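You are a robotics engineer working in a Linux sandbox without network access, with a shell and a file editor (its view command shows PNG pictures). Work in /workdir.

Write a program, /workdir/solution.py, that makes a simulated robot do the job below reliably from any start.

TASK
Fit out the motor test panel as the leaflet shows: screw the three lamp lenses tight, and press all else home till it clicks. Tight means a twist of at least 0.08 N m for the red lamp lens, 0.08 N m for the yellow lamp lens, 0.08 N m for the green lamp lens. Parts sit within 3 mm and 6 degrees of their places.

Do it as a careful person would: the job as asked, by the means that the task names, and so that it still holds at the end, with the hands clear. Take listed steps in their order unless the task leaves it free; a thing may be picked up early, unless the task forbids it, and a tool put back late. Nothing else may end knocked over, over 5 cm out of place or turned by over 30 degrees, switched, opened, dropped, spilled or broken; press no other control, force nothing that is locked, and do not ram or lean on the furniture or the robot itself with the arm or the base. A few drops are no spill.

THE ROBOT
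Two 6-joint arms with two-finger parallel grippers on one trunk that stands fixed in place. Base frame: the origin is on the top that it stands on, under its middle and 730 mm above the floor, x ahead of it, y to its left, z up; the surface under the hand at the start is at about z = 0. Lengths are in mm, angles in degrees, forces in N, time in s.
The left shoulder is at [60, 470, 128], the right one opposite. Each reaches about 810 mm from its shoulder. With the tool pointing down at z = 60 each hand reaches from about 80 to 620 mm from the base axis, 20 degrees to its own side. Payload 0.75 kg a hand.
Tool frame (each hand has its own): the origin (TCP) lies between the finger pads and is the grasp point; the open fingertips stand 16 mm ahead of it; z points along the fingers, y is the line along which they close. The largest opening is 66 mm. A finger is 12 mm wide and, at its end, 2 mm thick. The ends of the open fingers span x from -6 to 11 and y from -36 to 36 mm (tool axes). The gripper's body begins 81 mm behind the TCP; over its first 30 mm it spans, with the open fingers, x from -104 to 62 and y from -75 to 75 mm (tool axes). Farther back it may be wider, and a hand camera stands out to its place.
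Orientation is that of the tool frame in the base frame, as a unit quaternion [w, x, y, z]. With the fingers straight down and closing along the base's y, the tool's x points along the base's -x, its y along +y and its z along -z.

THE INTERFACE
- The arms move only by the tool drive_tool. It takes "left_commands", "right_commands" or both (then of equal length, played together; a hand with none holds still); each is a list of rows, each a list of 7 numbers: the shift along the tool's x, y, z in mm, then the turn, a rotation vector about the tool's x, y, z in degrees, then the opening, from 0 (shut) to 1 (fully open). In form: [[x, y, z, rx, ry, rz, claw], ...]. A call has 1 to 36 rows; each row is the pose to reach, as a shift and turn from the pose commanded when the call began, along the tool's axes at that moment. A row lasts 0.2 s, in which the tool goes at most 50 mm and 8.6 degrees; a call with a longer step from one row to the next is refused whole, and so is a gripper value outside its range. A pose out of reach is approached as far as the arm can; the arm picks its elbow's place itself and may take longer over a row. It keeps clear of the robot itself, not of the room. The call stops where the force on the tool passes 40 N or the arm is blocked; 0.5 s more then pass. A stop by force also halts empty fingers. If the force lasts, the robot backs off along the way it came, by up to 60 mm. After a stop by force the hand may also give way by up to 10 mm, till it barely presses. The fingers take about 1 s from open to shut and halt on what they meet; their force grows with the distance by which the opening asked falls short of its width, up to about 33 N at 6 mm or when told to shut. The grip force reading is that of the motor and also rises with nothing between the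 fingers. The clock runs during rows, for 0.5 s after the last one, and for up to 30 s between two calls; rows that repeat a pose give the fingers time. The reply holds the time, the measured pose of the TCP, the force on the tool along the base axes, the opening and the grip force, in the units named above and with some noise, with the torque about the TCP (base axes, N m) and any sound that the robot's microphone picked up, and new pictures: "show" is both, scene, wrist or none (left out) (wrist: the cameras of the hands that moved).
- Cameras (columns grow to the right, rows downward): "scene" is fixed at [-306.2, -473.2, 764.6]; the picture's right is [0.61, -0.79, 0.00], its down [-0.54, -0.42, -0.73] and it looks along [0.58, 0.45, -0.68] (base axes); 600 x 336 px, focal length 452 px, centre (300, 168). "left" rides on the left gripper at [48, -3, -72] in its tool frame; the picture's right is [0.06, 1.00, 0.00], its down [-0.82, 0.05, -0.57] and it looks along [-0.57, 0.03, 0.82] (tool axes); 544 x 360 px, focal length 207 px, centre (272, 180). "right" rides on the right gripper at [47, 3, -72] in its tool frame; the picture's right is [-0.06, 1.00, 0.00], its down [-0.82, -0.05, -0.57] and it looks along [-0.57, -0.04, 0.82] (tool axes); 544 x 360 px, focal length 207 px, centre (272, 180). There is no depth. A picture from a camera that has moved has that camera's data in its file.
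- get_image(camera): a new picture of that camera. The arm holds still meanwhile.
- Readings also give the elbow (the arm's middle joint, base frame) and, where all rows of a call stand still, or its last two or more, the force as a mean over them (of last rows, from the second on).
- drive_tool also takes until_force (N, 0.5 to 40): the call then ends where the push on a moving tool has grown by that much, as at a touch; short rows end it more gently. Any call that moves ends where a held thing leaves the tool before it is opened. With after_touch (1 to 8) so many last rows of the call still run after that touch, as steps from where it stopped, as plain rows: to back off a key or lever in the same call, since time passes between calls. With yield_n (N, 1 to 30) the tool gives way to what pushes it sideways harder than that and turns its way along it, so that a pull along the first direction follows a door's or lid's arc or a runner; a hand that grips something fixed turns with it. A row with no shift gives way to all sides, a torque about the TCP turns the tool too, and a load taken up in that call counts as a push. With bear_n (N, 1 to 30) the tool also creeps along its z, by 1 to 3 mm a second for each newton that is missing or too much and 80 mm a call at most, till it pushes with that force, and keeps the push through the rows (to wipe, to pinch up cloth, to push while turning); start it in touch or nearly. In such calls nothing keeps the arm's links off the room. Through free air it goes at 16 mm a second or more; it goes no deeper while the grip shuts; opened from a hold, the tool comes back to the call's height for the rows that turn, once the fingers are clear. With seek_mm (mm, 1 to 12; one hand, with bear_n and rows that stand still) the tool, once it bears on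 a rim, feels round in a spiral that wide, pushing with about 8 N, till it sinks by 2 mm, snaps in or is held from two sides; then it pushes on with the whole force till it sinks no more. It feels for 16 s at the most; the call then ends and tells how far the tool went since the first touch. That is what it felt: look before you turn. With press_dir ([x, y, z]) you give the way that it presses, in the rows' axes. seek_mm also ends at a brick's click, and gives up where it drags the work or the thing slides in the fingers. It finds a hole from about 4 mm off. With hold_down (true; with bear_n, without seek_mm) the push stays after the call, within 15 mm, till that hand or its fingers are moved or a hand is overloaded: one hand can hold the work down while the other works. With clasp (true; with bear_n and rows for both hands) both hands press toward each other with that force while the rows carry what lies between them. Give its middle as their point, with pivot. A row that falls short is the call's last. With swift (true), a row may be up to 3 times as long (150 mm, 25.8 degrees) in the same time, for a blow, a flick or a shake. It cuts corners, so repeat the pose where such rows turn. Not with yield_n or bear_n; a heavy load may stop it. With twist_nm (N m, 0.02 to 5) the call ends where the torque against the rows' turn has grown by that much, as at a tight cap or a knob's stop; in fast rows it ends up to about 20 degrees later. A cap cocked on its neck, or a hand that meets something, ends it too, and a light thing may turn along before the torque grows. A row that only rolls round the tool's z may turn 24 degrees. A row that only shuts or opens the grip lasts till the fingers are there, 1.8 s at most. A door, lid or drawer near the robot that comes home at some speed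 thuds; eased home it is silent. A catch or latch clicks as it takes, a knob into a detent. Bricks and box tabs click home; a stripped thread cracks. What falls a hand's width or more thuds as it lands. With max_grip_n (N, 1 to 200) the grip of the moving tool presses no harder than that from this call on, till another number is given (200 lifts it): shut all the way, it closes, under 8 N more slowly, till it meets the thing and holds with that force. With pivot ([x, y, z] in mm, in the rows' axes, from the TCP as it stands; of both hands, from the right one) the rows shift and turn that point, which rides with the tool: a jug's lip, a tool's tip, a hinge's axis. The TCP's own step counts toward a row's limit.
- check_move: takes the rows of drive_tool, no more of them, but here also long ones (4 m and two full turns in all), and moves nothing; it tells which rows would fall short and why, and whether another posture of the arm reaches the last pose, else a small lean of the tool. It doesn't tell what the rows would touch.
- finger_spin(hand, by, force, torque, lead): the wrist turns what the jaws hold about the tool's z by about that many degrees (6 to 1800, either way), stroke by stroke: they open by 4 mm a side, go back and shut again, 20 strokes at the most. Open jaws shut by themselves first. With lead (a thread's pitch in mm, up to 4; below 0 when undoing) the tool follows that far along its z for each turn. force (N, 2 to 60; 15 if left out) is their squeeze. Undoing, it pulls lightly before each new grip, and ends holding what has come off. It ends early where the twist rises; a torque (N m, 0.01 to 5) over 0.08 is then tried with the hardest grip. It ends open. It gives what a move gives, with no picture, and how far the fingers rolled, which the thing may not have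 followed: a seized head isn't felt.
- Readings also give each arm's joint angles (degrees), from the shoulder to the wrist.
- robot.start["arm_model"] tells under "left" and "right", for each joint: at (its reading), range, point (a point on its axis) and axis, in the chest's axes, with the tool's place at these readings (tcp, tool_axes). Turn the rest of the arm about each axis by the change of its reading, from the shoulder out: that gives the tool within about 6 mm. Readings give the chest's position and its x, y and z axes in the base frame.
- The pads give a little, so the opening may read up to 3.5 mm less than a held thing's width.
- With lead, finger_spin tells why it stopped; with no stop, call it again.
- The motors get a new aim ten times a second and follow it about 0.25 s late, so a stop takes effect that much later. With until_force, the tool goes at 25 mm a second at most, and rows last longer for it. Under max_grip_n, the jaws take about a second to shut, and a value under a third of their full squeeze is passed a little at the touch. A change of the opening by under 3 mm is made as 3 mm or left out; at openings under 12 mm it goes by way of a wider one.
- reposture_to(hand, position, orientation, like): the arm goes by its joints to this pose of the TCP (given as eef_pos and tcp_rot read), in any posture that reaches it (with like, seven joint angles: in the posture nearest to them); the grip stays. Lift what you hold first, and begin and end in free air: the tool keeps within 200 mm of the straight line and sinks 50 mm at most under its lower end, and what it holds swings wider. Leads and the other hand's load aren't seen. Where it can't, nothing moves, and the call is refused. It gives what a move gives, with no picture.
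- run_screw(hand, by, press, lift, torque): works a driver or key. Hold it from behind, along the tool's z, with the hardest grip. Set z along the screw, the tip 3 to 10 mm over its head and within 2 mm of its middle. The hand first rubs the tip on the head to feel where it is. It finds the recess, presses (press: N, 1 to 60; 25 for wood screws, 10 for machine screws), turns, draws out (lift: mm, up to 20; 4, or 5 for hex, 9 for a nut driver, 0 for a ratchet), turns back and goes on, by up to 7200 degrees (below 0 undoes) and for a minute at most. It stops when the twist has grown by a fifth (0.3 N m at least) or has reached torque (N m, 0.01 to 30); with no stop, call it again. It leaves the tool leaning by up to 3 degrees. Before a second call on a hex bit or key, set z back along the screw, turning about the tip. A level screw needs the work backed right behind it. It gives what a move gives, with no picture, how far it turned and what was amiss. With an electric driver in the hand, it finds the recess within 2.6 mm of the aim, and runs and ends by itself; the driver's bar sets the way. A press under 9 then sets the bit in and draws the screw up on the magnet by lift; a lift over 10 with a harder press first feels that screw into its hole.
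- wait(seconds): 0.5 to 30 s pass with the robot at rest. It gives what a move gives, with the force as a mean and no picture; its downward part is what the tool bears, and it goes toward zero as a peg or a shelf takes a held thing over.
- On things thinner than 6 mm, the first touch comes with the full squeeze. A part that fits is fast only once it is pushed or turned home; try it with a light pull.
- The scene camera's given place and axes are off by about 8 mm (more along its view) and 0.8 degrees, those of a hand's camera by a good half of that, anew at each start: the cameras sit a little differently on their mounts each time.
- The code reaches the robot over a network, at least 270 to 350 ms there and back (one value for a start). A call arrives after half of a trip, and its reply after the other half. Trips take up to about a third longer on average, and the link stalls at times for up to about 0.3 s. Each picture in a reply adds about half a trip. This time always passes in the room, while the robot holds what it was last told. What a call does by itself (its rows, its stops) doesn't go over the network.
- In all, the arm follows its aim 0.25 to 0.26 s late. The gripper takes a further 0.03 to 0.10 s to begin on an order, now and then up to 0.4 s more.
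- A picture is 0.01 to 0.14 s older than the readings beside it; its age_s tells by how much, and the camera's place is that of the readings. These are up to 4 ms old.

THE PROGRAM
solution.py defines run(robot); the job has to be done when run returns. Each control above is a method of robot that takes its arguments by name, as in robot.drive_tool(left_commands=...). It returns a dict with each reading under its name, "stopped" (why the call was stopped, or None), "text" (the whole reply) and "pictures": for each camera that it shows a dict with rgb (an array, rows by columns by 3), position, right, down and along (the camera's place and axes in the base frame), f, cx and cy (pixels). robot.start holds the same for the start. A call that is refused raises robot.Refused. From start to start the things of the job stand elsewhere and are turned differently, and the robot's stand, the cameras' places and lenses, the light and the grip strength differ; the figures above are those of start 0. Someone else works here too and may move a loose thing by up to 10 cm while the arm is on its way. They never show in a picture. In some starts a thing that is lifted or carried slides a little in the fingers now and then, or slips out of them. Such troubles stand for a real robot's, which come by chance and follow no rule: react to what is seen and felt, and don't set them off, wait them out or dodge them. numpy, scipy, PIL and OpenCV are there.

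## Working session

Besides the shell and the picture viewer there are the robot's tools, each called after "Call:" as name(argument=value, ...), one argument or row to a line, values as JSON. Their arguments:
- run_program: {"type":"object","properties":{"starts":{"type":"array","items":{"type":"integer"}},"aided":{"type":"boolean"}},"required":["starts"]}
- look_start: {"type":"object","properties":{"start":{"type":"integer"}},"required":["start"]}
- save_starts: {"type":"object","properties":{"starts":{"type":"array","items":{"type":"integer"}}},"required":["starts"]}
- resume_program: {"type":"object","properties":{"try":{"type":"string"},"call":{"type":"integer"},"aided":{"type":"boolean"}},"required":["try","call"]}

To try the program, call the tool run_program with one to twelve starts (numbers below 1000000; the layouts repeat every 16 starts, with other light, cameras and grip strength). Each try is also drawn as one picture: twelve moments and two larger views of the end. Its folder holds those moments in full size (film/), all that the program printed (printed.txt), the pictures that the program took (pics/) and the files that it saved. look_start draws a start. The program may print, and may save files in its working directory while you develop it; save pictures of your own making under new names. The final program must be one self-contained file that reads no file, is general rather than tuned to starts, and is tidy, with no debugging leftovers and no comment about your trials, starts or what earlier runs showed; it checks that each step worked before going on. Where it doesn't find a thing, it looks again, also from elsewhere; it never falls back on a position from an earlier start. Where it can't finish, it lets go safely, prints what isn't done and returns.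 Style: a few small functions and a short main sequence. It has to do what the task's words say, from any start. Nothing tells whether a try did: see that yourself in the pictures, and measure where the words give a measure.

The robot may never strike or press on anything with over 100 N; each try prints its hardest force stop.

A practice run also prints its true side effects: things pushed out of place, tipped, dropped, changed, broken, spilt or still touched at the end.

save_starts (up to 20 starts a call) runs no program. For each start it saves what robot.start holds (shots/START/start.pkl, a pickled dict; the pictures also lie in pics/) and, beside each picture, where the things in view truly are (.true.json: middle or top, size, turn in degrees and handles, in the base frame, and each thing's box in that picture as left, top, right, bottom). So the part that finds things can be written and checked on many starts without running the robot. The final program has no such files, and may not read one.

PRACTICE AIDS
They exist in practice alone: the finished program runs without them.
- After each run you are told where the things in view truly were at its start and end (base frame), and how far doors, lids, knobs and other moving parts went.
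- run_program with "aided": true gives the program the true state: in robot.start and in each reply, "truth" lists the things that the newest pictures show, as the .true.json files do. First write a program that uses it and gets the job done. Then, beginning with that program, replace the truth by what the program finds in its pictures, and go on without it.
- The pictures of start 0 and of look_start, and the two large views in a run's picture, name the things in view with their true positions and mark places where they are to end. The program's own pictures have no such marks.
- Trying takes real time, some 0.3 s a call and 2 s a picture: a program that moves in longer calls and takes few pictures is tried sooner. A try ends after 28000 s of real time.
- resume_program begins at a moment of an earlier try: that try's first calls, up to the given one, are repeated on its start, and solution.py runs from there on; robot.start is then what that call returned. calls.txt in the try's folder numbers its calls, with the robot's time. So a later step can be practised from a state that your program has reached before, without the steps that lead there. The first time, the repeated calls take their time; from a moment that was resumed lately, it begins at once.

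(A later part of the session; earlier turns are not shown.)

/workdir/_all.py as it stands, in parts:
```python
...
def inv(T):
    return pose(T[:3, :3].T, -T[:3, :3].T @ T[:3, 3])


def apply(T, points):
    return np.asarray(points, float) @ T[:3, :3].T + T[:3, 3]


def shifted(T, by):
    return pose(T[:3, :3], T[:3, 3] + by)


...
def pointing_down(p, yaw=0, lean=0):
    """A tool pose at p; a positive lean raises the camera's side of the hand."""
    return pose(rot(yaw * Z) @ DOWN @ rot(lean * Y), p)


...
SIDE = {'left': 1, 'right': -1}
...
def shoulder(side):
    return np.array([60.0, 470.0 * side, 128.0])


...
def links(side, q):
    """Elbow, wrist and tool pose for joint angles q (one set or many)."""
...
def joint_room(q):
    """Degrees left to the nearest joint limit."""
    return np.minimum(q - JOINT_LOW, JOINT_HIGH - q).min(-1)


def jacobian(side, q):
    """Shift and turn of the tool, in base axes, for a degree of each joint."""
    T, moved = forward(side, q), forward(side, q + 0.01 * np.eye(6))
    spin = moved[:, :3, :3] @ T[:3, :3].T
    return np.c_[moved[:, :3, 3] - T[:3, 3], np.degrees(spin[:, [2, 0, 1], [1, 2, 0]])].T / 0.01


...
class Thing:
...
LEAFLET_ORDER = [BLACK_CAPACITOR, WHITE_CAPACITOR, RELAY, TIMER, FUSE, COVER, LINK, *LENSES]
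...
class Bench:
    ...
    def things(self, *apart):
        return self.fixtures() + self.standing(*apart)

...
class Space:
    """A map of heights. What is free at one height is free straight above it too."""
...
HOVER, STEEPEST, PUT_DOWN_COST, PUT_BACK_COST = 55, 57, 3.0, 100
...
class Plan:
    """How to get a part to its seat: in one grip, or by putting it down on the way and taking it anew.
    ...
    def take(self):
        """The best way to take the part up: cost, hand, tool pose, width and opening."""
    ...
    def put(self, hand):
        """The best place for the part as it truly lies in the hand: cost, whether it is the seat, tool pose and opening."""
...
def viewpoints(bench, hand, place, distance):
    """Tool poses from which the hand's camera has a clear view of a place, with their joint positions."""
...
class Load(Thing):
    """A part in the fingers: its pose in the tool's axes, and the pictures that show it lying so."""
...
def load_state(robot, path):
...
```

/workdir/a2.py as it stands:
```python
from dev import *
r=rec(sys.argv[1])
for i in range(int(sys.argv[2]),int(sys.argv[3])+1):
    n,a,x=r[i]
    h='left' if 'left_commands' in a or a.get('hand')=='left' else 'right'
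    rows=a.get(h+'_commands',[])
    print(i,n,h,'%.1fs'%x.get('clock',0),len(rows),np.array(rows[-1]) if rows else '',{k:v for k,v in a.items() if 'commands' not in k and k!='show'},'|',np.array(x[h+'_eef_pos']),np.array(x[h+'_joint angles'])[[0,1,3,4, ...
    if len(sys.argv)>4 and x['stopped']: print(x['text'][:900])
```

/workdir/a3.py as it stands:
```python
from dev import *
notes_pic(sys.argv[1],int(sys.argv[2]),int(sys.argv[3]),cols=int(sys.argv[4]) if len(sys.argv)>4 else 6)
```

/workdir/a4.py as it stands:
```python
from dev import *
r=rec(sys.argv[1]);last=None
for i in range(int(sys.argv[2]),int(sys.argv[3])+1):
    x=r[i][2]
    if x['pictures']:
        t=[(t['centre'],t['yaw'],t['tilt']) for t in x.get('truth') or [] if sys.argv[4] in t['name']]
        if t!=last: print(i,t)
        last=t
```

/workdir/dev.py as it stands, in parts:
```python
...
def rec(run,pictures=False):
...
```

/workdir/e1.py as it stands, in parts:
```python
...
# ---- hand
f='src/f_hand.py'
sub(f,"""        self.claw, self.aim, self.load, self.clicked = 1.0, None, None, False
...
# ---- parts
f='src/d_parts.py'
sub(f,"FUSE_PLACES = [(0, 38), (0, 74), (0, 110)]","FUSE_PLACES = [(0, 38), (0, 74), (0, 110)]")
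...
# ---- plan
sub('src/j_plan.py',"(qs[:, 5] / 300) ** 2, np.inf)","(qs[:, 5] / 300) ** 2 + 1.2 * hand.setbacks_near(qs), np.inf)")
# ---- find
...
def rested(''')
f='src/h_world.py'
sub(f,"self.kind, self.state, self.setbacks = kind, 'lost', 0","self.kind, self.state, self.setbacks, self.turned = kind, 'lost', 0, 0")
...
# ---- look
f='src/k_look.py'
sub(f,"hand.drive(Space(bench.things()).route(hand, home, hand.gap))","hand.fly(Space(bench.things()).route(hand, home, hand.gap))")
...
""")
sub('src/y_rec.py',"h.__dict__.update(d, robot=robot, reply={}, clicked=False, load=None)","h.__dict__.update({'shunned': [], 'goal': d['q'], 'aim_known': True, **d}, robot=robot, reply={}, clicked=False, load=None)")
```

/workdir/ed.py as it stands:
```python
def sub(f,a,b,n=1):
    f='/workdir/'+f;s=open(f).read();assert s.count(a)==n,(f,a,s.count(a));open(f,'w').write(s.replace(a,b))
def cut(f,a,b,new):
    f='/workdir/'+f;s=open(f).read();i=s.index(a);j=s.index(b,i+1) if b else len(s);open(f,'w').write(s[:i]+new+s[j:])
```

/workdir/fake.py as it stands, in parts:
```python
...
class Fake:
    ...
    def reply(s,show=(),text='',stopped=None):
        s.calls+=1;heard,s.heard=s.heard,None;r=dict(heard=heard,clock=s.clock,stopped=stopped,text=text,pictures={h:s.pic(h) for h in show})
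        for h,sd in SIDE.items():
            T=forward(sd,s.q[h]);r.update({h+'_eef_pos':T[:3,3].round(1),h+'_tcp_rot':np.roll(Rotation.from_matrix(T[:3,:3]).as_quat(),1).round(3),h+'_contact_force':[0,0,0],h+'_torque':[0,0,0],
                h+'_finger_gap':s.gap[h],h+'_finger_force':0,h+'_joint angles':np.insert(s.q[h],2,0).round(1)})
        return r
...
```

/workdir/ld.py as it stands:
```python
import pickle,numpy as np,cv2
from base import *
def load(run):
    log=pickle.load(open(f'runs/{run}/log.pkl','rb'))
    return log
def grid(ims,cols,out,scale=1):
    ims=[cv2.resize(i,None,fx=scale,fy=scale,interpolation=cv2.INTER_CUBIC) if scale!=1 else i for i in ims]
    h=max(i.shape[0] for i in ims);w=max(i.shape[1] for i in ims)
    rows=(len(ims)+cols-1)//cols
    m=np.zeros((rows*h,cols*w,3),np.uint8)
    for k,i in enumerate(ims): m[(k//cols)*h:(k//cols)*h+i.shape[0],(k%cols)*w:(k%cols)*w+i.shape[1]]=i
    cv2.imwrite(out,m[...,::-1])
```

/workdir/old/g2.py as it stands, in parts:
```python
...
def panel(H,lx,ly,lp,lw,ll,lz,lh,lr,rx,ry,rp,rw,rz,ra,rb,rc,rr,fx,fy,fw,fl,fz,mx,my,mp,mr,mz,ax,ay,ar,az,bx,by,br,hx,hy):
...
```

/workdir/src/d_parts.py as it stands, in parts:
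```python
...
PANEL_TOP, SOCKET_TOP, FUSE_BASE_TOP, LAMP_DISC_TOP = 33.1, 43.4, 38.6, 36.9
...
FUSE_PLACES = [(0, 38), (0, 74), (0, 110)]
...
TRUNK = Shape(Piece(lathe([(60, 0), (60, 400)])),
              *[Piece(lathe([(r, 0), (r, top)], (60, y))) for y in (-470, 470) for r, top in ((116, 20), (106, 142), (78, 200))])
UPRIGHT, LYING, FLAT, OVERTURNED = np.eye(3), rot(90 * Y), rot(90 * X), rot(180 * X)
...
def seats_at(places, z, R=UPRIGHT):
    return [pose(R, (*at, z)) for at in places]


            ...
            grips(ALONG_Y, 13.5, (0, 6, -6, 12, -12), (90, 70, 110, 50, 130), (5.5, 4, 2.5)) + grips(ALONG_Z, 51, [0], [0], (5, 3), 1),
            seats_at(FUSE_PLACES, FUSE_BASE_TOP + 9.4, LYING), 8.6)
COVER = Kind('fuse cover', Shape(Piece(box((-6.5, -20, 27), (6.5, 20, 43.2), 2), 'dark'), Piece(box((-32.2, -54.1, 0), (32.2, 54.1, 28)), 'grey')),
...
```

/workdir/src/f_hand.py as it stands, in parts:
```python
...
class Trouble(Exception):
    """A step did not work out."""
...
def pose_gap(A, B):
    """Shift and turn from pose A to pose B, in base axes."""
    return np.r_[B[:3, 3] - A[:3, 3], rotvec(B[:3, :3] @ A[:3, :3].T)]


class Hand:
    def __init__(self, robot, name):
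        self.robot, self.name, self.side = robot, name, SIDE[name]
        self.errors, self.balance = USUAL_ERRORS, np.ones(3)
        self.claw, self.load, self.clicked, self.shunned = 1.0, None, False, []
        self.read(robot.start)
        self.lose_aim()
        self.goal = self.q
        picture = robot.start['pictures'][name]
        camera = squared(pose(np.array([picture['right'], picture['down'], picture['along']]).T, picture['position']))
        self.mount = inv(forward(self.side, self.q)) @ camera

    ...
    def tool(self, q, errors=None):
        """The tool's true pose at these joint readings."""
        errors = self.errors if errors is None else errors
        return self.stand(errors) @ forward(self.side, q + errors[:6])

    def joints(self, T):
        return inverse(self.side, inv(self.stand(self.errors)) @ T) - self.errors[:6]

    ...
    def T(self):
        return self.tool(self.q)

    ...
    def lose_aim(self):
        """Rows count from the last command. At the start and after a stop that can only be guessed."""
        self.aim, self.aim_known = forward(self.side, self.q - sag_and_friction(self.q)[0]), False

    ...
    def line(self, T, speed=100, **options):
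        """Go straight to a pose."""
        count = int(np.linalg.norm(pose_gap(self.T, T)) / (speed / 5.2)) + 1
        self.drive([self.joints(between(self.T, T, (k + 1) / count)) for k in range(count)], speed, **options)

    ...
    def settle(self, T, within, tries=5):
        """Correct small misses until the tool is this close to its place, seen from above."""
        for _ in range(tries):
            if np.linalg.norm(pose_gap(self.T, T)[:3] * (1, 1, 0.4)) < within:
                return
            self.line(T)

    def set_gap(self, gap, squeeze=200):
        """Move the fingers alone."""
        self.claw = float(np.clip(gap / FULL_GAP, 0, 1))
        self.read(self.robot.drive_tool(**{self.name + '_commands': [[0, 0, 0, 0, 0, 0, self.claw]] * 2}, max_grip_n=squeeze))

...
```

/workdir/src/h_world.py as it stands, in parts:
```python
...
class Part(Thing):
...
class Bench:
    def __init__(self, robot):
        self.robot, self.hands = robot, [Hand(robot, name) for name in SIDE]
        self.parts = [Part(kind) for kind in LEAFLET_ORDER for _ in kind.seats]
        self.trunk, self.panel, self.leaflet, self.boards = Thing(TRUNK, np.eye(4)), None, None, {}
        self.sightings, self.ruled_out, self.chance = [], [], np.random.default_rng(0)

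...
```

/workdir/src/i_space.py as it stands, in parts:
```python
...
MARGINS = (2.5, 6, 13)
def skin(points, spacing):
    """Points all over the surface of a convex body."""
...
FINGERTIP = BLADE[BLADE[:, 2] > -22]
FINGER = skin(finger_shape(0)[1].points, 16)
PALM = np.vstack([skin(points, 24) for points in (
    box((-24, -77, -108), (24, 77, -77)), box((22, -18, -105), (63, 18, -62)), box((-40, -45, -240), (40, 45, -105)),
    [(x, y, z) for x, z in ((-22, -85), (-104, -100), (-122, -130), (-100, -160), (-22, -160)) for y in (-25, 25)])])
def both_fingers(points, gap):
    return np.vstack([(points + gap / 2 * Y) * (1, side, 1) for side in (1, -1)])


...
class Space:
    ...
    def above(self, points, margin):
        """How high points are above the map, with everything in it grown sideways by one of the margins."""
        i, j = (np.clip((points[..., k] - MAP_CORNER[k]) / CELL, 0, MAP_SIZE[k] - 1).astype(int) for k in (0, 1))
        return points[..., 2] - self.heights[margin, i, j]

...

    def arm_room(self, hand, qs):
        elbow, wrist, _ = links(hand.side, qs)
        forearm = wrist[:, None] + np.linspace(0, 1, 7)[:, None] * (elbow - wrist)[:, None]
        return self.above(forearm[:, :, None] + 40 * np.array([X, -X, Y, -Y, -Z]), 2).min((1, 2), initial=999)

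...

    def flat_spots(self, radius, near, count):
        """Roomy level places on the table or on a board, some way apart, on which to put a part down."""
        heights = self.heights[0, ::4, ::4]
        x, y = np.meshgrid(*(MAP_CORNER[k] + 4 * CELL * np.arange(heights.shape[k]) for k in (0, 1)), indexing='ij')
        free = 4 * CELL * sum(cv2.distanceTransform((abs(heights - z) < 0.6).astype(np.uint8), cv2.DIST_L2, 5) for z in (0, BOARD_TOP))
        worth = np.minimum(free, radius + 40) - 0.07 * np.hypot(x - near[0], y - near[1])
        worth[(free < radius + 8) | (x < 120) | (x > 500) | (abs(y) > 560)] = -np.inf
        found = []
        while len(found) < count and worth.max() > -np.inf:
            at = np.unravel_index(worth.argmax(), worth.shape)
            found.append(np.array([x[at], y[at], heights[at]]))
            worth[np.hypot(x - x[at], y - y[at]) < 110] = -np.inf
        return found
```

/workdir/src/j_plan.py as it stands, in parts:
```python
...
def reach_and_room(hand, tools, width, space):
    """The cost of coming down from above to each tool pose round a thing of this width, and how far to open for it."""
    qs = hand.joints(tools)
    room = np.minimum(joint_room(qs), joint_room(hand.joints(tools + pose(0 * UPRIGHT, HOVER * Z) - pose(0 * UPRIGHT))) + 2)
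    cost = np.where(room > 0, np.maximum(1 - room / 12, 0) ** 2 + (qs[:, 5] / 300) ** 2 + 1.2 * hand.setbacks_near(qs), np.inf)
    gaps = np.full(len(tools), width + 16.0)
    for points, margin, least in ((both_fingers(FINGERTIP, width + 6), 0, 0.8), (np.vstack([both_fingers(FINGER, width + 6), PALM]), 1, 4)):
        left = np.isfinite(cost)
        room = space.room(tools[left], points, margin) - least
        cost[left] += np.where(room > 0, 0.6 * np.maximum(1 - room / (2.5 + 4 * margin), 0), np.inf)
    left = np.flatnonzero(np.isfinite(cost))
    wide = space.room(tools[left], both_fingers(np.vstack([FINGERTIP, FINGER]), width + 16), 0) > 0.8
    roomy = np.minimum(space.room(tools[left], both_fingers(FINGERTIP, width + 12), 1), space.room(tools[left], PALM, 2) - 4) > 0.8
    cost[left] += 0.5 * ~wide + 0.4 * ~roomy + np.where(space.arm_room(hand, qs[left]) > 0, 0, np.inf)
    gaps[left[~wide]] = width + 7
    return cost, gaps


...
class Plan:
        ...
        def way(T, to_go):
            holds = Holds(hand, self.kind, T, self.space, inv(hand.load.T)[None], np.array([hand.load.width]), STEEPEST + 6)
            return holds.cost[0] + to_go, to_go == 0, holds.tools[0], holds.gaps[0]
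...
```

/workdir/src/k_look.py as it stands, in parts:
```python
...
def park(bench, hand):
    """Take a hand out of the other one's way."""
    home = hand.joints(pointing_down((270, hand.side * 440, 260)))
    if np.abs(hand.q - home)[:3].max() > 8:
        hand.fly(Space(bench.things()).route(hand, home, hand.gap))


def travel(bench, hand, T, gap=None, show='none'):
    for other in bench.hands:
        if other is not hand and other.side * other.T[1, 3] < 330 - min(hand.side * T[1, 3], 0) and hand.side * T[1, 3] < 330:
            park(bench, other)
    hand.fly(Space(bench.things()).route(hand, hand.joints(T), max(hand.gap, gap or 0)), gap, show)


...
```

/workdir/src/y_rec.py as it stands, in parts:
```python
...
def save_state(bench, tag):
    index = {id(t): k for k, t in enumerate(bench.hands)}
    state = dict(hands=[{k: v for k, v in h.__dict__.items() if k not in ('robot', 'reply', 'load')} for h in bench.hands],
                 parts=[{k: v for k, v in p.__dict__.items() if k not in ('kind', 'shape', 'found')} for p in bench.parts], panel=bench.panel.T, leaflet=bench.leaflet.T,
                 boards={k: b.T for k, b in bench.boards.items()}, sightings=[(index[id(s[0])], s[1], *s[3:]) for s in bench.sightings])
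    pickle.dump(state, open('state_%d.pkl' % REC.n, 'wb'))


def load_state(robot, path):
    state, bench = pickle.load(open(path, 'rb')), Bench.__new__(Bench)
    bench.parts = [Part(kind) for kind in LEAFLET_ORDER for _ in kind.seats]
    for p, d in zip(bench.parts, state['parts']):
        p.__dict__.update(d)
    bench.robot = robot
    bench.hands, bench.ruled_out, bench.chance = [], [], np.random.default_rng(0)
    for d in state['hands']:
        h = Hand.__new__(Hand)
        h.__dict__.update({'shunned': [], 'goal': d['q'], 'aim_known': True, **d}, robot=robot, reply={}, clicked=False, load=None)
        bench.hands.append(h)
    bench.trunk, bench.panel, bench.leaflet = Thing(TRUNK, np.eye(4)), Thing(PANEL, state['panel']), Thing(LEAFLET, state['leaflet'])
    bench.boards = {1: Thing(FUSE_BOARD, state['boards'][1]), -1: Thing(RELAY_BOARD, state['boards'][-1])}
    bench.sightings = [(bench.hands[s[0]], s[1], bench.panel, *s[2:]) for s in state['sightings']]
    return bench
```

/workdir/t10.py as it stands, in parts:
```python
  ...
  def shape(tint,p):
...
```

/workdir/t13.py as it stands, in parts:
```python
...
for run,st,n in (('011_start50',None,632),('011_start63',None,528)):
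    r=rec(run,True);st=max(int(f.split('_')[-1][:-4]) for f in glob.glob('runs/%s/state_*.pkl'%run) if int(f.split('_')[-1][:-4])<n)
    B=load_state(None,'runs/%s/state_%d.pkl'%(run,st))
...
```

```bash
cd /workdir; python3 - <<'E'
from dev import *
D=pickle.load(open('cache/resid.pkl','rb'))
for run,h,lo,hi in (('013_start68','left',52,125),('013_start78','right',110,275)):
    v=D[run][h]; side=SIDE[h]
    for row in v:
        if lo<=row[0]<=hi: print(int(row[0]),int(row[-1]),row[1:7].round(2),(jacobian(side,row[7:13])[:3]@row[1:7]).round(1),row[7:13].round(0))
E
python3 a2.py 013_start68 56 116 | grep left | cut -c1-250
```

```text
52 5 [-0.06  0.16 -0.16 -0.14  0.03  0.06] [1.  0.1 0.1] [ 29.  -2. 142. -34.  65. -36.]
53 5 [ 0.08 -0.04  0.01 -0.17 -0.06  0.37] [ 0.5 -0.2  0.2] [ 29.   2. 143. -35.  60. -32.]
55 6 [0.18 0.39 0.21 0.17 0.01 0.05] [-1.9 -0.1 -2. ] [ 29.  -7. 140. -32.  71. -41.]
56 25 [-0.1  -0.04 -0.03  0.03  0.01  0.06] [0.7 0.5 0.5] [ 61.  19.  93. -42.  53.  85.]
57 6 [-0.05  0.03 -0.06  0.49  0.17 -0.27] [-0.5  0.7 -0.8] [ 62.  23.  98. -50.  49.  95.]
58 4 [-0.03  0.05  0.16  0.36 -0.07 -0.06] [-1.   0.7 -1.9] [ 62.  23.  98. -50.  48.  96.]
59 4 [-0.   -0.01  0.12  0.08 -0.14  0.12] [-0.5  0.1 -0.7] [ 62.  23.  98. -51.  48.  96.]
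60 6 [ 0.01 -0.3   0.03  0.23 -0.   -0.14] [-0.4 -0.2  2.1] [ 62.  23.  99. -51.  48.  97.]
68 6 [ 0.02  0.26  0.02 -0.04 -0.04  0.05] [-0.1 -0.1 -2.2] [ 62.  19.  95. -47.  52.  89.]
69 16 [ 0.04 -0.31  0.45  0.08 -0.09 -0.23] [-1.7 -0.2 -1.2] [  9. -28. 111.   1.  95.   9.]
111 16 [ 0.14 -0.58  1.05  0.05 -0.78  0.2 ] [-1.6 -0.6  0.1] [57. 41. 40. -9. 89. 56.]
112 6 [ 0.13 -0.16  1.06  0.16 -0.71  0.04] [-2.3  0.  -4.2] [57. 41. 51. -9. 79. 58.]
113 4 [ 0.13 -0.16  1.14  0.16 -0.63  0.04] [-2.6  0.5 -4.7] [57. 41. 51. -9. 79. 58.]
114 4 [ 0.14 -0.23  1.47  0.12 -0.76  0.13] [-3.   1.1 -5.9] [57. 41. 52. -9. 79. 58.]
115 4 [ 0.17 -0.23  0.95  0.14 -0.29  0.14] [-3.1  0.7 -3.2] [57. 41. 51. -9. 80. 58.]
116 4 [ 0.18 -0.25  0.7   0.15 -0.34  0.14] [-2.6 -0.3 -1.5] [57. 41. 51. -9. 80. 58.]
117 4 [ 0.21 -0.26  0.65  0.16 -0.22  0.25] [-3.  -0.3 -1.1] [57. 41. 51. -9. 80. 58.]
118 6 [ 0.18 -0.79  0.79 -0.1  -0.29  0.28] [-2.   0.5  3.5] [57. 40. 53. -9. 78. 58.]
122 6 [ 0.17 -1.29  2.11 -0.01 -1.07  0.24] [-2.9  1.4  1.3] [57. 40. 42. -9. 88. 56.]
124 17 [ 0.43 -0.42  0.6   0.22 -0.33  0.16] [-1.9 -2.1 -1.5] [  9. -28. 111.   1.  94.   9.]
110 11 [-0.1  -0.14 -0.02  0.06  0.27 -0.08] [-0.5 -0.9  1.2] [29. 20. 87. -2. 76. 57.]
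111 8 [-0.   -0.22  0.21 -0.08 -0.17 -0.1 ] [ 0.1 -0.3  1. ] [32. 41. 51. -3. 90. 90.]
113 11 [0.2  0.14 0.02 0.09 0.23 0.14] [-1.4  0.5 -1.2] [ 49.  21. 103. -55.  53. -88.]
114 5 [ 0.05 -0.09 -0.02  0.01 -0.02  0.05] [-0.1  0.6  0.8] [ 49.  24. 104. -59.  50. -82.]
115 5 [ 0.09 -0.02 -0.17 -0.25 -0.01  0.19] [0.7 1.6 1.4] [ 49.  27. 104. -61.  48. -78.]
116 4 [ 0.01 -0.05  0.24 -0.27 -0.09 -0.02] [-0.4 -0.5 -0.4] [ 49.  27. 105. -61.  48. -78.]
118 6 [-0.06 -0.05  0.34  0.01 -0.27 -0.18] [-0.7 -0.8 -1.6] [ 49.  20. 103. -55.  53. -88.]
119 18 [-0.09  0.05  0.23 -0.07 -0.11 -0.04] [ 0.5 -1.1 -2. ] [ 47.  32.  70.  26.  58. -57.]
120 6 [-0.01 -0.01  0.26  0.07 -0.11 -0.39] [-0.6 -0.6 -1.3] [ 47.  34.  75.  28.  52. -62.]
121 4 [-0.02 -0.02  0.2  -0.26  0.05  0.19] [-0.2 -1.4 -1.4] [ 47.  34.  74.  28.  52. -61.]
122 4 [-0.02 -0.03  0.12 -0.06 -0.35 -0.01] [ 0.9 -0.  -0.2] [ 47.  34.  74.  28.  52. -61.]
123 4 [ 0.01 -0.01  0.04 -0.04  0.07 -0.01] [-0.4 -0.2 -0.3] [ 47.  34.  74.  28.  52. -61.]
124 6 [-0.02 -0.11 -0.07  0.04  0.08  0.19] [0.1 0.2 1.5] [ 47.  34.  75.  29.  51. -62.]
134 6 [-0.   -0.14  0.49 -0.06 -0.23 -0.14] [-0.6 -1.1 -1.5] [ 47.  31.  70.  26.  58. -57.]
135 17 [-0.12  0.24 -0.18  0.13 -0.1   0.12] [1.4 0.2 0. ] [  9. -28. 110.  -2.  99.   8.]
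269 9 [-0.2   0.39 -0.37  0.04 -0.   -0.15] [ 2.1  0.5 -0.3] [ 38.  -6. 123.  -2.  65.   6.]
270 6 [-0.38 -0.09  0.07  0.07  0.12 -0.12] [ 1.2 -1.7  0.2] [ 57.  -1. 116.  -2.  66.  25.]
271 23 [-0.14  0.24 -0.38  0.03  0.16 -0.08] [ 1.1  0.7 -0.2] [ 56.  27.  93. -13. 108. 166.]
272 5 [-0.16  0.27 -0.39  0.22  0.18  0.12] [ 0.7  0.9 -0.4] [ 57.  30.  94. -13. 103. 167.]
273 5 [-0.03  0.1  -0.37  0.04  0.26  0.08] [0.6 1.  0.7] [ 57.  33.  95. -13. 100. 168.]
275 6 [-0.04  0.56 -0.54 -0.06  0.11 -0.22] [ 1.4  1.4 -1.6] [ 57.  27.  92. -13. 108. 166.]
56 drive_tool left 195.7s 25 [-283.44  104.58 -270.32    0.99  -60.43  -93.78    0.  ] {} | [395.6  89.1 120.2] [ 60.9  19.3  93.5 -42.5  53.4  85. ] F [ 1.3 -1.8 -2.2] T [ 0.   -0.04 -0.02] g 28.4 32.8  
57 drive_tool left 198.5s 6 [27.98  2.57 32.7  -0.17 -2.42 -0.24  0.  ] {} | [393.5  90.2  76.1] [ 61.9  22.9  98.1 -50.1  48.6  95.3] F [ 0.2 -1.3 -1.3] T [0.08 0.03 0.04] g 28.4 32.9  
58 drive_tool left 200.1s 4 [ 0. -0. -0.  0. -0.  0.  0.] {} | [393.1  90.1  74.9] [ 61.9  22.9  98.4 -50.2  48.4  95.5] F [-3.2  6.7 -2.8] T [-0.21 -0.02 -0.25] g 28.4 33.0  
59 drive_tool left 201.8s 4 [ 0.  0.  0.  0. -0. -0.  0.] {} | [393.5  89.6  76.2] [ 61.9  22.9  98.3 -50.5  48.3  95.7] F [ 1.7 -4.2 -1.3] T [ 0.16 -0.08  0.08] g 28.4 33.3  
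60 drive_tool left 203.8s 6 [ 5.47  0.46  6.   -0.03  0.05 -0.01  0.  ] {} | [393.5  89.4  70.8] [ 61.9  23.3  98.7 -51.2  47.7  96.7] F [-0.7 -0.9  0. ] T [-0.02  0.03 -0.03] g 28.4 33.3  
61 drive_tool left 205.7s 5 [10.11  4.36  7.17 -1.11  1.04  0.71  0.  ] {} | [392.5  89.9  69. ] [ 62.   23.4  99.  -51.3  47.5  97.2] F [ 3.1 -4.2  4.8] T [0.14 0.   0.2 ] g 28.4 32.9  
62 drive_tool left 207.3s 4 [ 7.51  2.77  5.56 -0.62  0.7   0.29  0.  ] {} | [392.3  89.9  66. ] [ 62.   23.6  99.4 -51.8  46.9  97.6] F [ 6.6 -9.6  7.2] T [ 0.08 -0.1   0.24] g 28.4 32.7  
63 drive_tool left 208.9s 4 [ 6.95  2.28  5.58 -0.48  0.56  0.23  0.  ] {} | [392.4  90.2  64.2] [ 61.9  23.7  99.5 -51.8  46.7  97.5] F [ 4.6 -5.  11.5] T [-0.04 -0.03  0.21] g 28.4 33.1  
64 drive_tool left 210.6s 4 [ 6.09  2.23  4.65 -0.48  0.55  0.23  0.  ] {} | [392.3  90.2  63.6] [ 61.9  23.8  99.5 -52.   46.7  98. ] F [ 3.3 -5.9 17.7] T [-0.07  0.05  0.06] g 28.4 32.8  
65 drive_tool left 212.2s 4 [ 5.29  2.2   3.78 -0.48  0.54  0.23  0.  ] {} | [392.6  89.9  62.6] [ 62.   24.   99.6 -52.3  46.5  98.2] F [ 4.1 -3.4 19.5] T [-0.21  0.14  0.02] g 28.4 32.6  snap
66 drive_tool left 214.5s 7 [-31.24 -12.42 -23.54   3.16  -3.35  -1.69   0.  ] {} | [393.   89.9  63.1] [ 61.9  24.   99.4 -52.1  46.7  97.8] F [-1.6  5.4 -3.2] T [-0.1  -0.01 -0.3 ] g 28.4 33.3  
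67 drive_tool left 215.9s 2 [0.  0.  0.  0.  0.  0.  0.7] {'max_grip_n': 200} | [393.   89.7  63.5] [ 61.9  24.   99.4 -52.   46.7  97.8] F [-2.4  1.6 -1.7] T [-0.01 -0.05 -0.07] g 46.2 0.0  
68 drive_tool left 218.0s 6 [-37.5   -3.12 -42.52   0.55  -0.24   0.1    0.7 ] {} | [393.5  88.8 116.9] [ 62.   19.3  95.4 -46.7  52.3  89.2] F [ 4.  -8.9 -0.6] T [0.19 0.01 0.15] g 46.2 0.0  
69 drive_tool left 222.1s 16 [ -23.08  336.67 -189.02   -1.93   39.35    1.95    0.7 ] {} | [276.9 431.9 258.8] [  9.  -27.6 110.5   1.1  94.6   8.7] F [ 1.6 -0.8  0. ] T [ 0.05 -0.03 -0.02] g 46.2 0.1  
111 drive_tool left 338.8s 16 [-115.74 -421.67  102.11    2.55  -10.55    0.15    0.27] {} | [397.5   7.  161.5] [57.1 41.4 40.4 -9.1 88.9 56.1] F [ 3.7 -5.3  1.3] T [0.06 0.   0.01] g 18.3 0.1  
112 drive_tool left 340.8s 6 [10.46  2.23 45.82  0.01  0.07 -0.19  0.27] {} | [396.6   7.9 110.1] [57.  40.7 51.4 -9.1 79.2 57.7] F [  9.8 -14.7   2.2] T [0.25 0.16 0.01] g 18.3 0.0  
113 drive_tool left 342.6s 4 [ 0.   -0.   -0.    0.   -0.    0.    0.27] {} | [396.3   8.3 109.6] [57.  40.7 51.5 -9.1 79.3 57.7] F [ 11.1 -15.5   3.6] T [0.2 0.1 0. ] g 18.3 0.0  
114 drive_tool left 344.3s 4 [-0.    0.    0.   -0.    0.   -0.    0.27] {} | [395.9   9.1 108.5] [57.1 40.7 51.8 -9.1 79.1 57.8] F [ 1.3  0.  -3.7] T [-0.27 -0.2  -0.08] g 18.3 0.1  
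115 drive_tool left 346.0s 4 [ 0.    0.    0.    0.    0.   -0.    0.27] {} | [395.8   8.7 111.2] [57.1 40.7 51.3 -9.1 79.6 57.8] F [-0.2  0.1 -2.7] T [ 0.07  0.04 -0.04] g 18.3 0.1  
116 drive_tool left 347.6s 4 [ 0.   -0.   -0.    0.    0.   -0.    0.27] {} | [396.3   7.6 112.9] [57.1 40.7 51.1 -9.1 79.6 57.8] F [ 4.6 -6.7  1. ] T [0.21 0.15 0.03] g 18.3 0.1  
```

```bash
cd /workdir; for s in 64 68 69 70 71 78; do echo s$s; grep "stopped in row\|out of reach" runs/013_start$s/notes.txt | cut -c1-110; done; python3 - <<'E'
from dev import *
D=pickle.load(open('cache/resid.pkl','rb'))
for run,h in (('013_start64','right'),('013_start69','left'),('013_start70','right'),('013_start71','right'),('013_start65','left'),('013_start67','right')):
    v=D[run][h]; side=SIDE[h]
    r=rec(run); print(run,h,[i for i,(n,a,x) in enumerate(r) if n=='reposture_to' and a['hand']==h])
    d=np.array([jacobian(side,row[7:13])[:3]@row[1:7] for row in v])
    print(' '.join('%d%s'%(int(v[k,0]),np.median(d[k:k+14],0).round(1)) for k in range(0,len(v),14)))
E
```

```text
s64
104 322s > drive_tool stopped in row 4 (right hand): the force on the tool passed its limit at 40 N (the readi
s68
102 312s > drive_tool stopped in row 5 (right hand): the force on the tool passed its limit at 40 N (the readi
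s69
67 217s > drive_tool left hand out of reach, approached as far as the arm can: row 11 (row 11: the arm would m
67 217s TROUBLE the left hand was stopped: a pose is out of reach
74 231s > drive_tool left hand out of reach, approached as far as the arm can: row 5 (row 5: the arm would mee
74 231s TROUBLE the left hand was stopped: a pose is out of reach
80 248s > drive_tool left hand out of reach, approached as far as the arm can: row 23 (row 23: the arm would m
80 248s TROUBLE the left hand was stopped: a pose is out of reach
87 269s > drive_tool left hand out of reach, approached as far as the arm can: row 25 (row 25: the arm would m
87 269s TROUBLE the left hand was stopped: a pose is out of reach
94 285s > drive_tool left hand out of reach, approached as far as the arm can: row 15 (row 15: the arm would m
94 285s TROUBLE the left hand was stopped: a pose is out of reach
157 443s > drive_tool stopped in row 3 (right hand): the force on the tool passed its limit at 40 N (the readi
s70
s71
s78
88 262s > drive_tool stopped in row 2 (right hand): the force on the tool passed its limit at 40 N (the readin
180 484s > drive_tool stopped in row 3 (left hand): the force on the tool passed its limit at 41 N (the readin
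496 1296s > drive_tool stopped in row 4 (left hand): the force on the tool passed its limit at 40 N (the readi
013_start64 right [8, 108]
9[-0.8 -0.2 -0. ] 66[-0.2  0.2  0.3] 86[-0.4 -0.5 -0.2] 126[1.1 0.1 0.6] 145[ 0.4 -0.1  0.5] 349[ 0.4 -0.2  0.3] 365[0.2 0.  0.8] 394[0.8 0.  0.2] 418[0.5 0.6 0. ] 469[0.6 0.1 0.6] 491[1.1 0.3 0.4] 509[1.1 0.2 1. ] 530[1.4 0.9 1. ] 548[1.6 0.7 0.3] 569[0.7 0.4 1.1] 646[1.  0.2 0. ] 721[ 1.5 -0.   0.4] 742[ 1.4 -0.3  0. ] 786[1.4 0.1 0.9]
013_start69 left [1, 71, 77, 84, 91, 98]
2[-0.4  0.4  0.3] 31[-0.1 -0.2  0.2] 49[ 0.1 -0.1  0.2] 86[-0.1 -0.  -0.1] 118[-0.9 -0.7  0.2] 198[-0.7 -0.2  0.1] 219[-0.2 -1.1  0.2] 234[-0.3 -0.9  0.1] 255[-0.6 -1.   0. ] 276[-1.  -0.9 -0.2] 352[-1.  -0.6  0.1] 370[-0.6 -0.7 -0.1] 464[-0.7 -1.1  0.2]
013_start70 right [8]
9[-0.5  0.2 -0.1] 85[-0.2 -0.2 -0.1] 109[-0.1  0.   0.4] 206[ 0.  -0.3 -0.1] 226[-0.1 -0.1  0.1] 264[ 0.  -0.3  0.8] 285[ 0.4 -0.6  0.1] 303[ 0.1 -0.4  0. ] 323[ 0.2 -0.5 -0.3] 389[ 0.1 -0.5  0.2] 452[0.7 0.  0.8] 467[ 1.1 -0.5  0.9] 490[ 0.1 -0.6  0.1] 561[ 1.5 -1.1  1.7]
013_start71 right [8]
9[-0.2 -0.1 -0.4] 69[0.  0.3 0.4] 87[ 0.2 -0.   0.3] 112[0.1 0.4 0.6] 226[0.4 0.3 0.7] 255[ 0.5 -0.1  0.1] 274[ 0.8 -0.1  1.3] 295[ 0.6 -0.2  0.5] 366[ 0.3 -0.2  1.6] 440[0.8 0.1 0.5] 501[0.4 0.5 0.7]
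013_start65 left [1]
2[-0.2 -0.3  0.4] 31[0.4 0.  0.3] 58[ 0.  -0.1  0.2] 77[-0.   0.3  0.1] 141[ 0.1  0.3 -0. ] 170[-0.1  0.5  0.2] 189[0.2 0.2 0.1] 214[ 0.3  0.9 -0.1] 426[-0.   0.9 -0.5]
013_start67 right [8]
9[-0.1  0.1  0.1] 74[ 0.2 -0.1 -0.1] 97[ 0.1  0.1 -0.2] 191[0.  0.  0.1] 213[-0.1 -0.2 -0.4] 234[ 0.3  0.1 -0.2] 258[ 0.1 -0.1  0.2] 277[ 0.  -0.3  0. ] 382[ 0.2 -0.  -0.4] 415[ 0.3 -0.2 -0.3]
```

```bash
cd /workdir; cp -r src old/src_013; cat ed.py; python3 - <<'E'
from ed import *
sub('src/f_hand.py',"""        self.claw, self.load, self.clicked, self.shunned = 1.0, None, False, []
""","""        self.claw, self.load, self.clicked, self.shunned, self.other = 1.0, None, False, [], None
""")
sub('src/f_hand.py','''At the start and after a stop that can only be guessed."""''','''At the start, and after a stop of either arm, that can only be guessed."""''')
sub('src/f_hand.py',"""                self.lose_aim()
                return self.reply['stopped']""","""                self.lose_aim()
                self.other.lose_aim()
                return self.reply['stopped']""")
sub('src/f_hand.py','''        """Correct small misses until the tool is this close to its place, seen from above."""
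        for _ in range(tries):
            if np.linalg.norm(pose_gap(self.T, T)[:3] * (1, 1, 0.4)) < within:
                return
            self.line(T)
''','''        """Correct small misses until the tool is this close to its place, seen from above.
        A miss that stays means that the command lies elsewhere than it is taken to."""
        for attempt in range(tries):
            miss = pose_gap(T, self.T)[:3]
            if np.linalg.norm(miss * (1, 1, 0.4)) < within:
                return
            if attempt:
                self.aim = shifted(self.aim, np.clip(miss * (0.5, 0.5, 0.2), -1, 1))
            self.line(T)
''')
sub('src/h_world.py',"""        self.parts = [Part(kind)""","""        self.hands[0].other, self.hands[1].other = reversed(self.hands)
        self.parts = [Part(kind)""")
sub('src/k_look.py',"""    for other in bench.hands:
        if other is not hand and other.side * other.T[1, 3] < 330 - min(hand.side * T[1, 3], 0) and hand.side * T[1, 3] < 330:
            park(bench, other)
""","""    if hand.other.side * hand.other.T[1, 3] < 330 - min(hand.side * T[1, 3], 0) and hand.side * T[1, 3] < 330:
        park(bench, hand.other)
""")
sub('src/y_rec.py',"if k not in ('robot', 'reply', 'load')}","if k not in ('robot', 'reply', 'load', 'other')}")
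sub('src/y_rec.py',"    bench.trunk, bench.panel, bench.leaflet = Thing(TRUNK","    bench.hands[0].other, bench.hands[1].other = reversed(bench.hands)\n    bench.trunk, bench.panel, bench.leaflet = Thing(TRUNK")
cut('src/i_space.py','    def arm_room(self','    def flat_spots','''    def arm_room(self, hand, qs, margin=2):
        elbow, wrist, _ = links(hand.side, qs)
        forearm = wrist[:, None] + np.linspace(0, 1, 7)[:, None] * (elbow - wrist)[:, None]
        return self.above(forearm[:, :, None] + 40 * np.array([X, -X, Y, -Y, -Z]), margin).min((1, 2), initial=999)

    def free_room(self, hand, qs, gap, margin=2):
        """How much room the arm, and what it holds, has to spare at each of these joint positions on its way."""
        points = np.vstack([both_fingers(FINGERTIP[::3], gap), both_fingers(FINGER, gap), PALM])
        if hand.load:
            points = np.vstack([points, apply(hand.load.T, skin(hand.load.shape.corners, 14))])
        return np.minimum(self.room(hand.tool(qs), points, margin), self.arm_room(hand, qs, margin) + 2) + 1 - MARGINS[margin]

    def room_along(self, hand, route, gap):
        """The least room on a way. It may be as tight as its ends are, but only straight above them."""
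        qs = np.vstack([np.linspace(a, b, int(np.abs(b - a).max() / 1.5) + 2) for a, b in itertools.pairwise([hand.q, *route])])
        room, tools = self.free_room(hand, qs, gap), hand.tool(qs)
        for end in (k for k in (0, -1) if room[k] < 0):
            close = self.free_room(hand, qs, gap, 0)
            aside = np.linalg.norm((tools - tools[end])[:, :2] * (60, 60, 60, 1), axis=(1, 2))
            room = np.maximum(room, np.minimum(close - min(0, close[end]), -aside / 12))
        return room.min()

    def route(self, hand, goal, gap):
        """Joint positions that lead freely to a goal: straight, or by way of higher ones."""
        ends = hand.T, hand.tool(goal)
        lifts = [[hand.joints(shifted(T, max(0, z - T[2, 3]) * Z)) for T in ends] for z in (130, 160, 190, 260)]
        hubs = [hand.joints(pointing_down((x, hand.side * y, 230))) for x, y in ((290, 150), (290, 330), (220, 230))]
        hubs = [np.r_[hub[:5], spin] for hub in hubs for spin in (hand.q[5], (hand.q[5] + goal[5]) / 2, goal[5])]
        best = -np.inf, None
        for via in [[], *lifts, *[[up, hub, over] for up, over in lifts[:3:2] for hub in hubs]]:
            route = [q for q in via if joint_room(q) > -3] + [goal]
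            room = self.room_along(hand, route, gap)
            if room >= -1:
                return route
            best = max(best, (room, route), key=lambda tried: tried[0])
        if best[0] < -8:
            raise Trouble(f'the {hand.name} hand finds no free way')
        return best[1]

''')
sub('src/j_plan.py',"""    gaps = np.full(len(tools), width + 16.0)
""","""    cost += np.clip((160 - np.linalg.norm((tools[:, :3, 3] - shoulder(hand.side))[:, :2], axis=1)) / 8, 0, 2)
    gaps = np.full(len(tools), width + 16.0)
""")
sub('src/d_parts.py',"seats_at(FUSE_PLACES, FUSE_BASE_TOP + 9.4, LYING)","seats_at(FUSE_PLACES, FUSE_BASE_TOP + 9.4, LYING)")
E
grep -n "def room_along" -A12 src/i_space.py
```

```text
def sub(f,a,b,n=1):
    f='/workdir/'+f;s=open(f).read();assert s.count(a)==n,(f,a,s.count(a));open(f,'w').write(s.replace(a,b))
def cut(f,a,b,new):
    f='/workdir/'+f;s=open(f).read();i=s.index(a);j=s.index(b,i+1) if b else len(s);open(f,'w').write(s[:i]+new+s[j:])
80:    def room_along(self, hand, route, gap):
81-        """The least room on a way. It may be as tight as its ends are, but only straight above them."""
82-        qs = np.vstack([np.linspace(a, b, int(np.abs(b - a).max() / 1.5) + 2) for a, b in itertools.pairwise([hand.q, *route])])
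83-        room, tools = self.free_room(hand, qs, gap), hand.tool(qs)
84-        for end in (k for k in (0, -1) if room[k] < 0):
85-            close = self.free_room(hand, qs, gap, 0)
86-            aside = np.linalg.norm((tools - tools[end])[:, :2] * (60, 60, 60, 1), axis=(1, 2))
87-            room = np.maximum(room, np.minimum(close - min(0, close[end]), -aside / 12))
88-        return room.min()
89-
90-    def route(self, hand, goal, gap):
91-        """Joint positions that lead freely to a goal: straight, or by way of higher ones."""
92-        ends = hand.T, hand.tool(goal)
```

```bash
cd /workdir; cat > t20.py <<'E'
from dev import *
import glob,time
todo=[(kind, seat) for kind in LEAFLET_ORDER for seat in kind.seats]
stats=[]
def tryroute(B,hand,T,gap,tag):
    sp=Space(B.things()); t=time.time()
    try:
        r=sp.route(hand,hand.joints(T),gap); room=sp.room_along(hand,r,gap)
    except Trouble as e:
        r=[hand.joints(T)]; room=-99
    stats.append((len(r),room,time.time()-t))
    if room<-1: print(tag,len(r),round(room,1),hand.q.round(0),r[-1].round(0),sp.free_room(hand,np.array([hand.q,r[-1]]),gap),sp.free_room(hand,np.array([hand.q,r[-1]]),gap,0))
    hand.q=r[-1]
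for run in sys.argv[1:]:
    fs=sorted(glob.glob('runs/%s/state_*.pkl'%run),key=lambda f:int(f.split('_')[-1][:-4]))
    for f,(kind,seat) in zip(fs,todo):
        B=load_state(None,f)
        part=next((p for p in B.parts if p.kind is kind and p.state=='loose'),None)
        if part is None: continue
        cost,hand,tool,width,gap=Plan(B,part,seat).take()
        if not np.isfinite(cost): continue
        tools,qs=viewpoints(B,hand,part.middle,85)
        for k in np.random.default_rng(0).permutation(len(tools))[:2]: tryroute(B,hand,tools[k],66,(f,kind.name,'view'))
        tryroute(B,hand,shifted(tool,HOVER*Z),66,(f,kind.name,'hover'))
        hand.load=Load(part,inv(tool)@part.T,width); part.state='held'
        cost,to_seat,tool,gap=Plan(B,part,seat).put(hand)
        tryroute(B,hand,shifted(tool,HOVER*Z),width,(f,kind.name,'deliver'))
        hand.load=None; part.state='home'; part.T=tool@inv(inv(tool)@part.T) if 0 else (B.panel.T@seat if to_seat else part.T)
        tryroute(B,hand,pointing_down((270,hand.side*440,260)),gap,(f,kind.name,'park'))
s=np.array(stats); print(len(s),np.bincount(s[:,0].astype(int)),(s[:,1]<-1).sum(),s[:,2].mean(),s[:,2].max())
E
time python3 t20.py 013_start64 013_start65 013_start66 013_start67 013_start68 013_start69 013_start70 013_start71 013_start78 013_start79 2>&1 | cut -c1-260
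```

```text
695 [  0 584   0 102   9] 0 0.013261643073541655 0.2490556240081787
real	1m38.001s
user	1m36.062s
sys	0m2.028s
```

```bash
cd /workdir; grep -v " find " runs/013_start64/notes.txt | awk '/HOME fuse$/{n++} n>=3{print} /HOME fuse cover/{exit}' | grep -v "at grip\|shut \| push " | cut -c1-190 | head -90; grep "survey" runs/013_start64/notes.txt | cut -c1-300; grep "cover" runs/013_start64/notes.txt | head -12 | cut -c1-150; python3 a4.py 013_start64 0 460 cover
```

```text
309 814s HOME fuse
311 820s locate fuse cover 0.57 500 [353.37 451.96 31.52] 1.47 [-0.6 0.11 -0.59]
311 820s tinted fuse cover 0.57 0.04
311 820s tinted fuse cover 0.07 0.28
311 820s TROUBLE the fuse cover is not where it was
315 828s tinted fuse cover 0.61 0.17
315 828s tinted fuse cover 0.29 0.04
315 828s seek fuse cover [353.97 451.86 20. ] lost
317 835s tinted fuse cover 0.61 0.16
317 835s tinted fuse cover 0.09 0.06
317 835s seek fuse cover [310. 480. 20.] lost
319 841s tinted fuse cover 0.63 0.15
319 841s seek fuse cover [470. 480. 20.] lost
321 847s seek fuse cover [310. 320. 20.] lost
323 853s tinted fuse cover 0.52 0.10
323 853s seek fuse cover [470. 320. 20.] lost
325 860s tinted fuse cover 0.28 0.07
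325 860s seek fuse cover [310. 640. 20.] lost
325 860s tinted fuse cover 0.28 0.07
325 860s seek fuse cover [150. 480. 20.] lost
327 866s seek fuse cover [470. 640. 20.] lost
329 874s seek fuse cover [150. 320. 20.] lost
331 881s seek fuse cover [150. 640. 20.] lost
331 881s seek fuse cover [310. 160. 20.] lost
333 892s tinted fuse cover 0.23 0.40
333 892s tinted fuse cover 0.19 0.17
333 892s seek fuse cover [470. 160. 20.] lost
335 898s tinted fuse cover 0.30 0.29
335 898s tinted fuse cover 0.28 0.53
335 898s tinted fuse cover 0.28 0.37
335 898s tinted fuse cover 0.17 0.65
335 898s tinted fuse cover 0.16 0.07
335 898s tinted fuse cover 0.15 0.18
335 898s tinted fuse cover 0.11 0.19
335 898s tinted fuse cover 0.06 0.17
335 898s tinted fuse cover 0.05 0.06
335 898s seek fuse cover [150. 160. 20.] lost
335 898s tinted fuse cover 0.30 0.29
335 898s tinted fuse cover 0.28 0.53
335 898s tinted fuse cover 0.28 0.37
335 898s tinted fuse cover 0.17 0.65
335 898s tinted fuse cover 0.16 0.07
335 898s tinted fuse cover 0.15 0.18
335 898s tinted fuse cover 0.11 0.19
335 898s tinted fuse cover 0.06 0.17
335 898s tinted fuse cover 0.05 0.06
335 898s seek fuse cover [310. 0. 20.] lost
338 915s tinted fuse cover 0.32 0.04
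338 915s tinted fuse cover 0.28 0.61
338 915s tinted fuse cover 0.22 0.18
338 915s tinted fuse cover 0.21 0.42
338 915s tinted fuse cover 0.17 0.16
338 915s tinted fuse cover 0.13 0.06
338 915s tinted fuse cover 0.11 0.19
338 915s tinted fuse cover 0.06 0.17
338 915s tinted fuse cover 0.05 0.06
338 915s seek fuse cover [470. 0. 20.] lost
341 930s tinted fuse cover 0.43 0.51
341 930s seek fuse cover [150. 0. 20.] loose
343 939s locate fuse cover 0.23 215 [248.63 -96.31 18.2 ] 27.41 [6.6 -4.88 -16.15]
343 939s tinted fuse cover 0.23 0.12
343 939s tinted fuse cover 0.26 0.26
343 939s tinted fuse cover 0.14 0.43
343 939s tinted fuse cover 0.11 0.01
343 939s TROUBLE the fuse cover is not where it was
347 947s tinted fuse cover 0.26 0.08
347 947s tinted fuse cover 0.25 0.40
347 947s tinted fuse cover 0.25 0.30
347 947s tinted fuse cover 0.24 0.40
347 947s tinted fuse cover 0.18 0.43
347 947s tinted fuse cover 0.14 0.20
347 947s tinted fuse cover 0.14 0.09
347 947s tinted fuse cover 0.12 0.25
347 947s tinted fuse cover 0.11 0.28
347 947s seek fuse cover [242.03 -91.43 20. ] lost
349 954s tinted fuse cover 0.42 0.25
349 954s tinted fuse cover 0.29 0.57
349 954s tinted fuse cover 0.25 0.30
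349 954s tinted fuse cover 0.24 0.40
349 954s tinted fuse cover 0.21 0.16
349 954s tinted fuse cover 0.21 0.17
349 954s tinted fuse cover 0.20 0.33
349 954s tinted fuse cover 0.18 0.43
349 954s tinted fuse cover 0.17 0.27
349 954s tinted fuse cover 0.12 0.11
349 954s tinted fuse cover 0.12 0.31
349 954s tinted fuse cover 0.11 0.10
349 954s tinted fuse cover 0.09 0.04
349 954s tinted fuse cover 0.05 0.26
349 954s tinted fuse cover 0.01 0.35
30 92s survey [] [array([282.23, 52.23, 0. , 0. , 0. , 0.28]), array([573.84, 69.46, 0. , 0. , 0. , -2.42]), array([286.66, 347.32, 0. , -0. , -0. , 0.15]), array([289.45, -243.03, -0. , -0. , 0. , 0.3 ])]
30 92s find fuse cover 0.60 406 [353.97 451.86 31.46] 1.51
30 92s tinted fuse cover 0.60 0.09
30 92s find fuse cover 0.23 363 [376.48 -94.84 22.67] 1.22
30 92s find fuse cover 0.21 367 [345.97 -211.87 26.5 ] 6.47
30 92s find fuse cover 0.20 301 [328.78 -122.11 24.62] 10.57
30 92s find fuse cover 0.19 335 [336.86 -242.81 27.09] 1.78
30 92s find fuse cover 0.17 350 [285.09 -356.2 25.97] 6.63
30 92s find fuse cover 0.17 468 [406.02 -277.15 23.1 ] 6.49
30 92s find fuse cover 0.17 343 [289.01 -365.65 25.4 ] 6.24
30 92s find fuse cover 0.16 223 [342.47 213.33 24.2 ] 10.89
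30 92s find fuse cover 0.16 273 [331.68 -175.05 28.1 ] 4.97
30 92s find fuse cover 0.16 286 [339.07 -314.79 24.23] 1.29
0 [([353.0, 449.0, 31.0], -66.0, 0)]
446 [([359.0, 451.0, 86.0], -65.0, 0)]
447 [([281.0, 125.0, 110.0], -90.0, 1)]
```

```bash
cd /workdir; python3 a3.py 013_start64 311 311 4; cat runs/01[13]*/notes.txt | grep -A1 "locate fuse cover" | grep tinted | awk '{print $6,$7}' | sort -k2 -n | tr '\n' ';'
```

```text
0.07 0.00;0.17 0.01;0.57 0.04;0.23 0.12;0.64 0.13;0.52 0.15;0.85 0.16;0.53 0.17;0.80 0.17;0.17 0.18;0.68 0.20;0.22 0.22;0.49 0.26;0.36 0.28;0.81 0.29;0.69 0.34;0.74 0.36;0.59 0.37;0.73 0.39;0.83 0.40;0.90 0.41;0.58 0.44;0.47 0.46;0.65 0.52;0.61 0.53;0.66 0.55;0.66 0.56;0.78 0.59;0.83 0.70;
```

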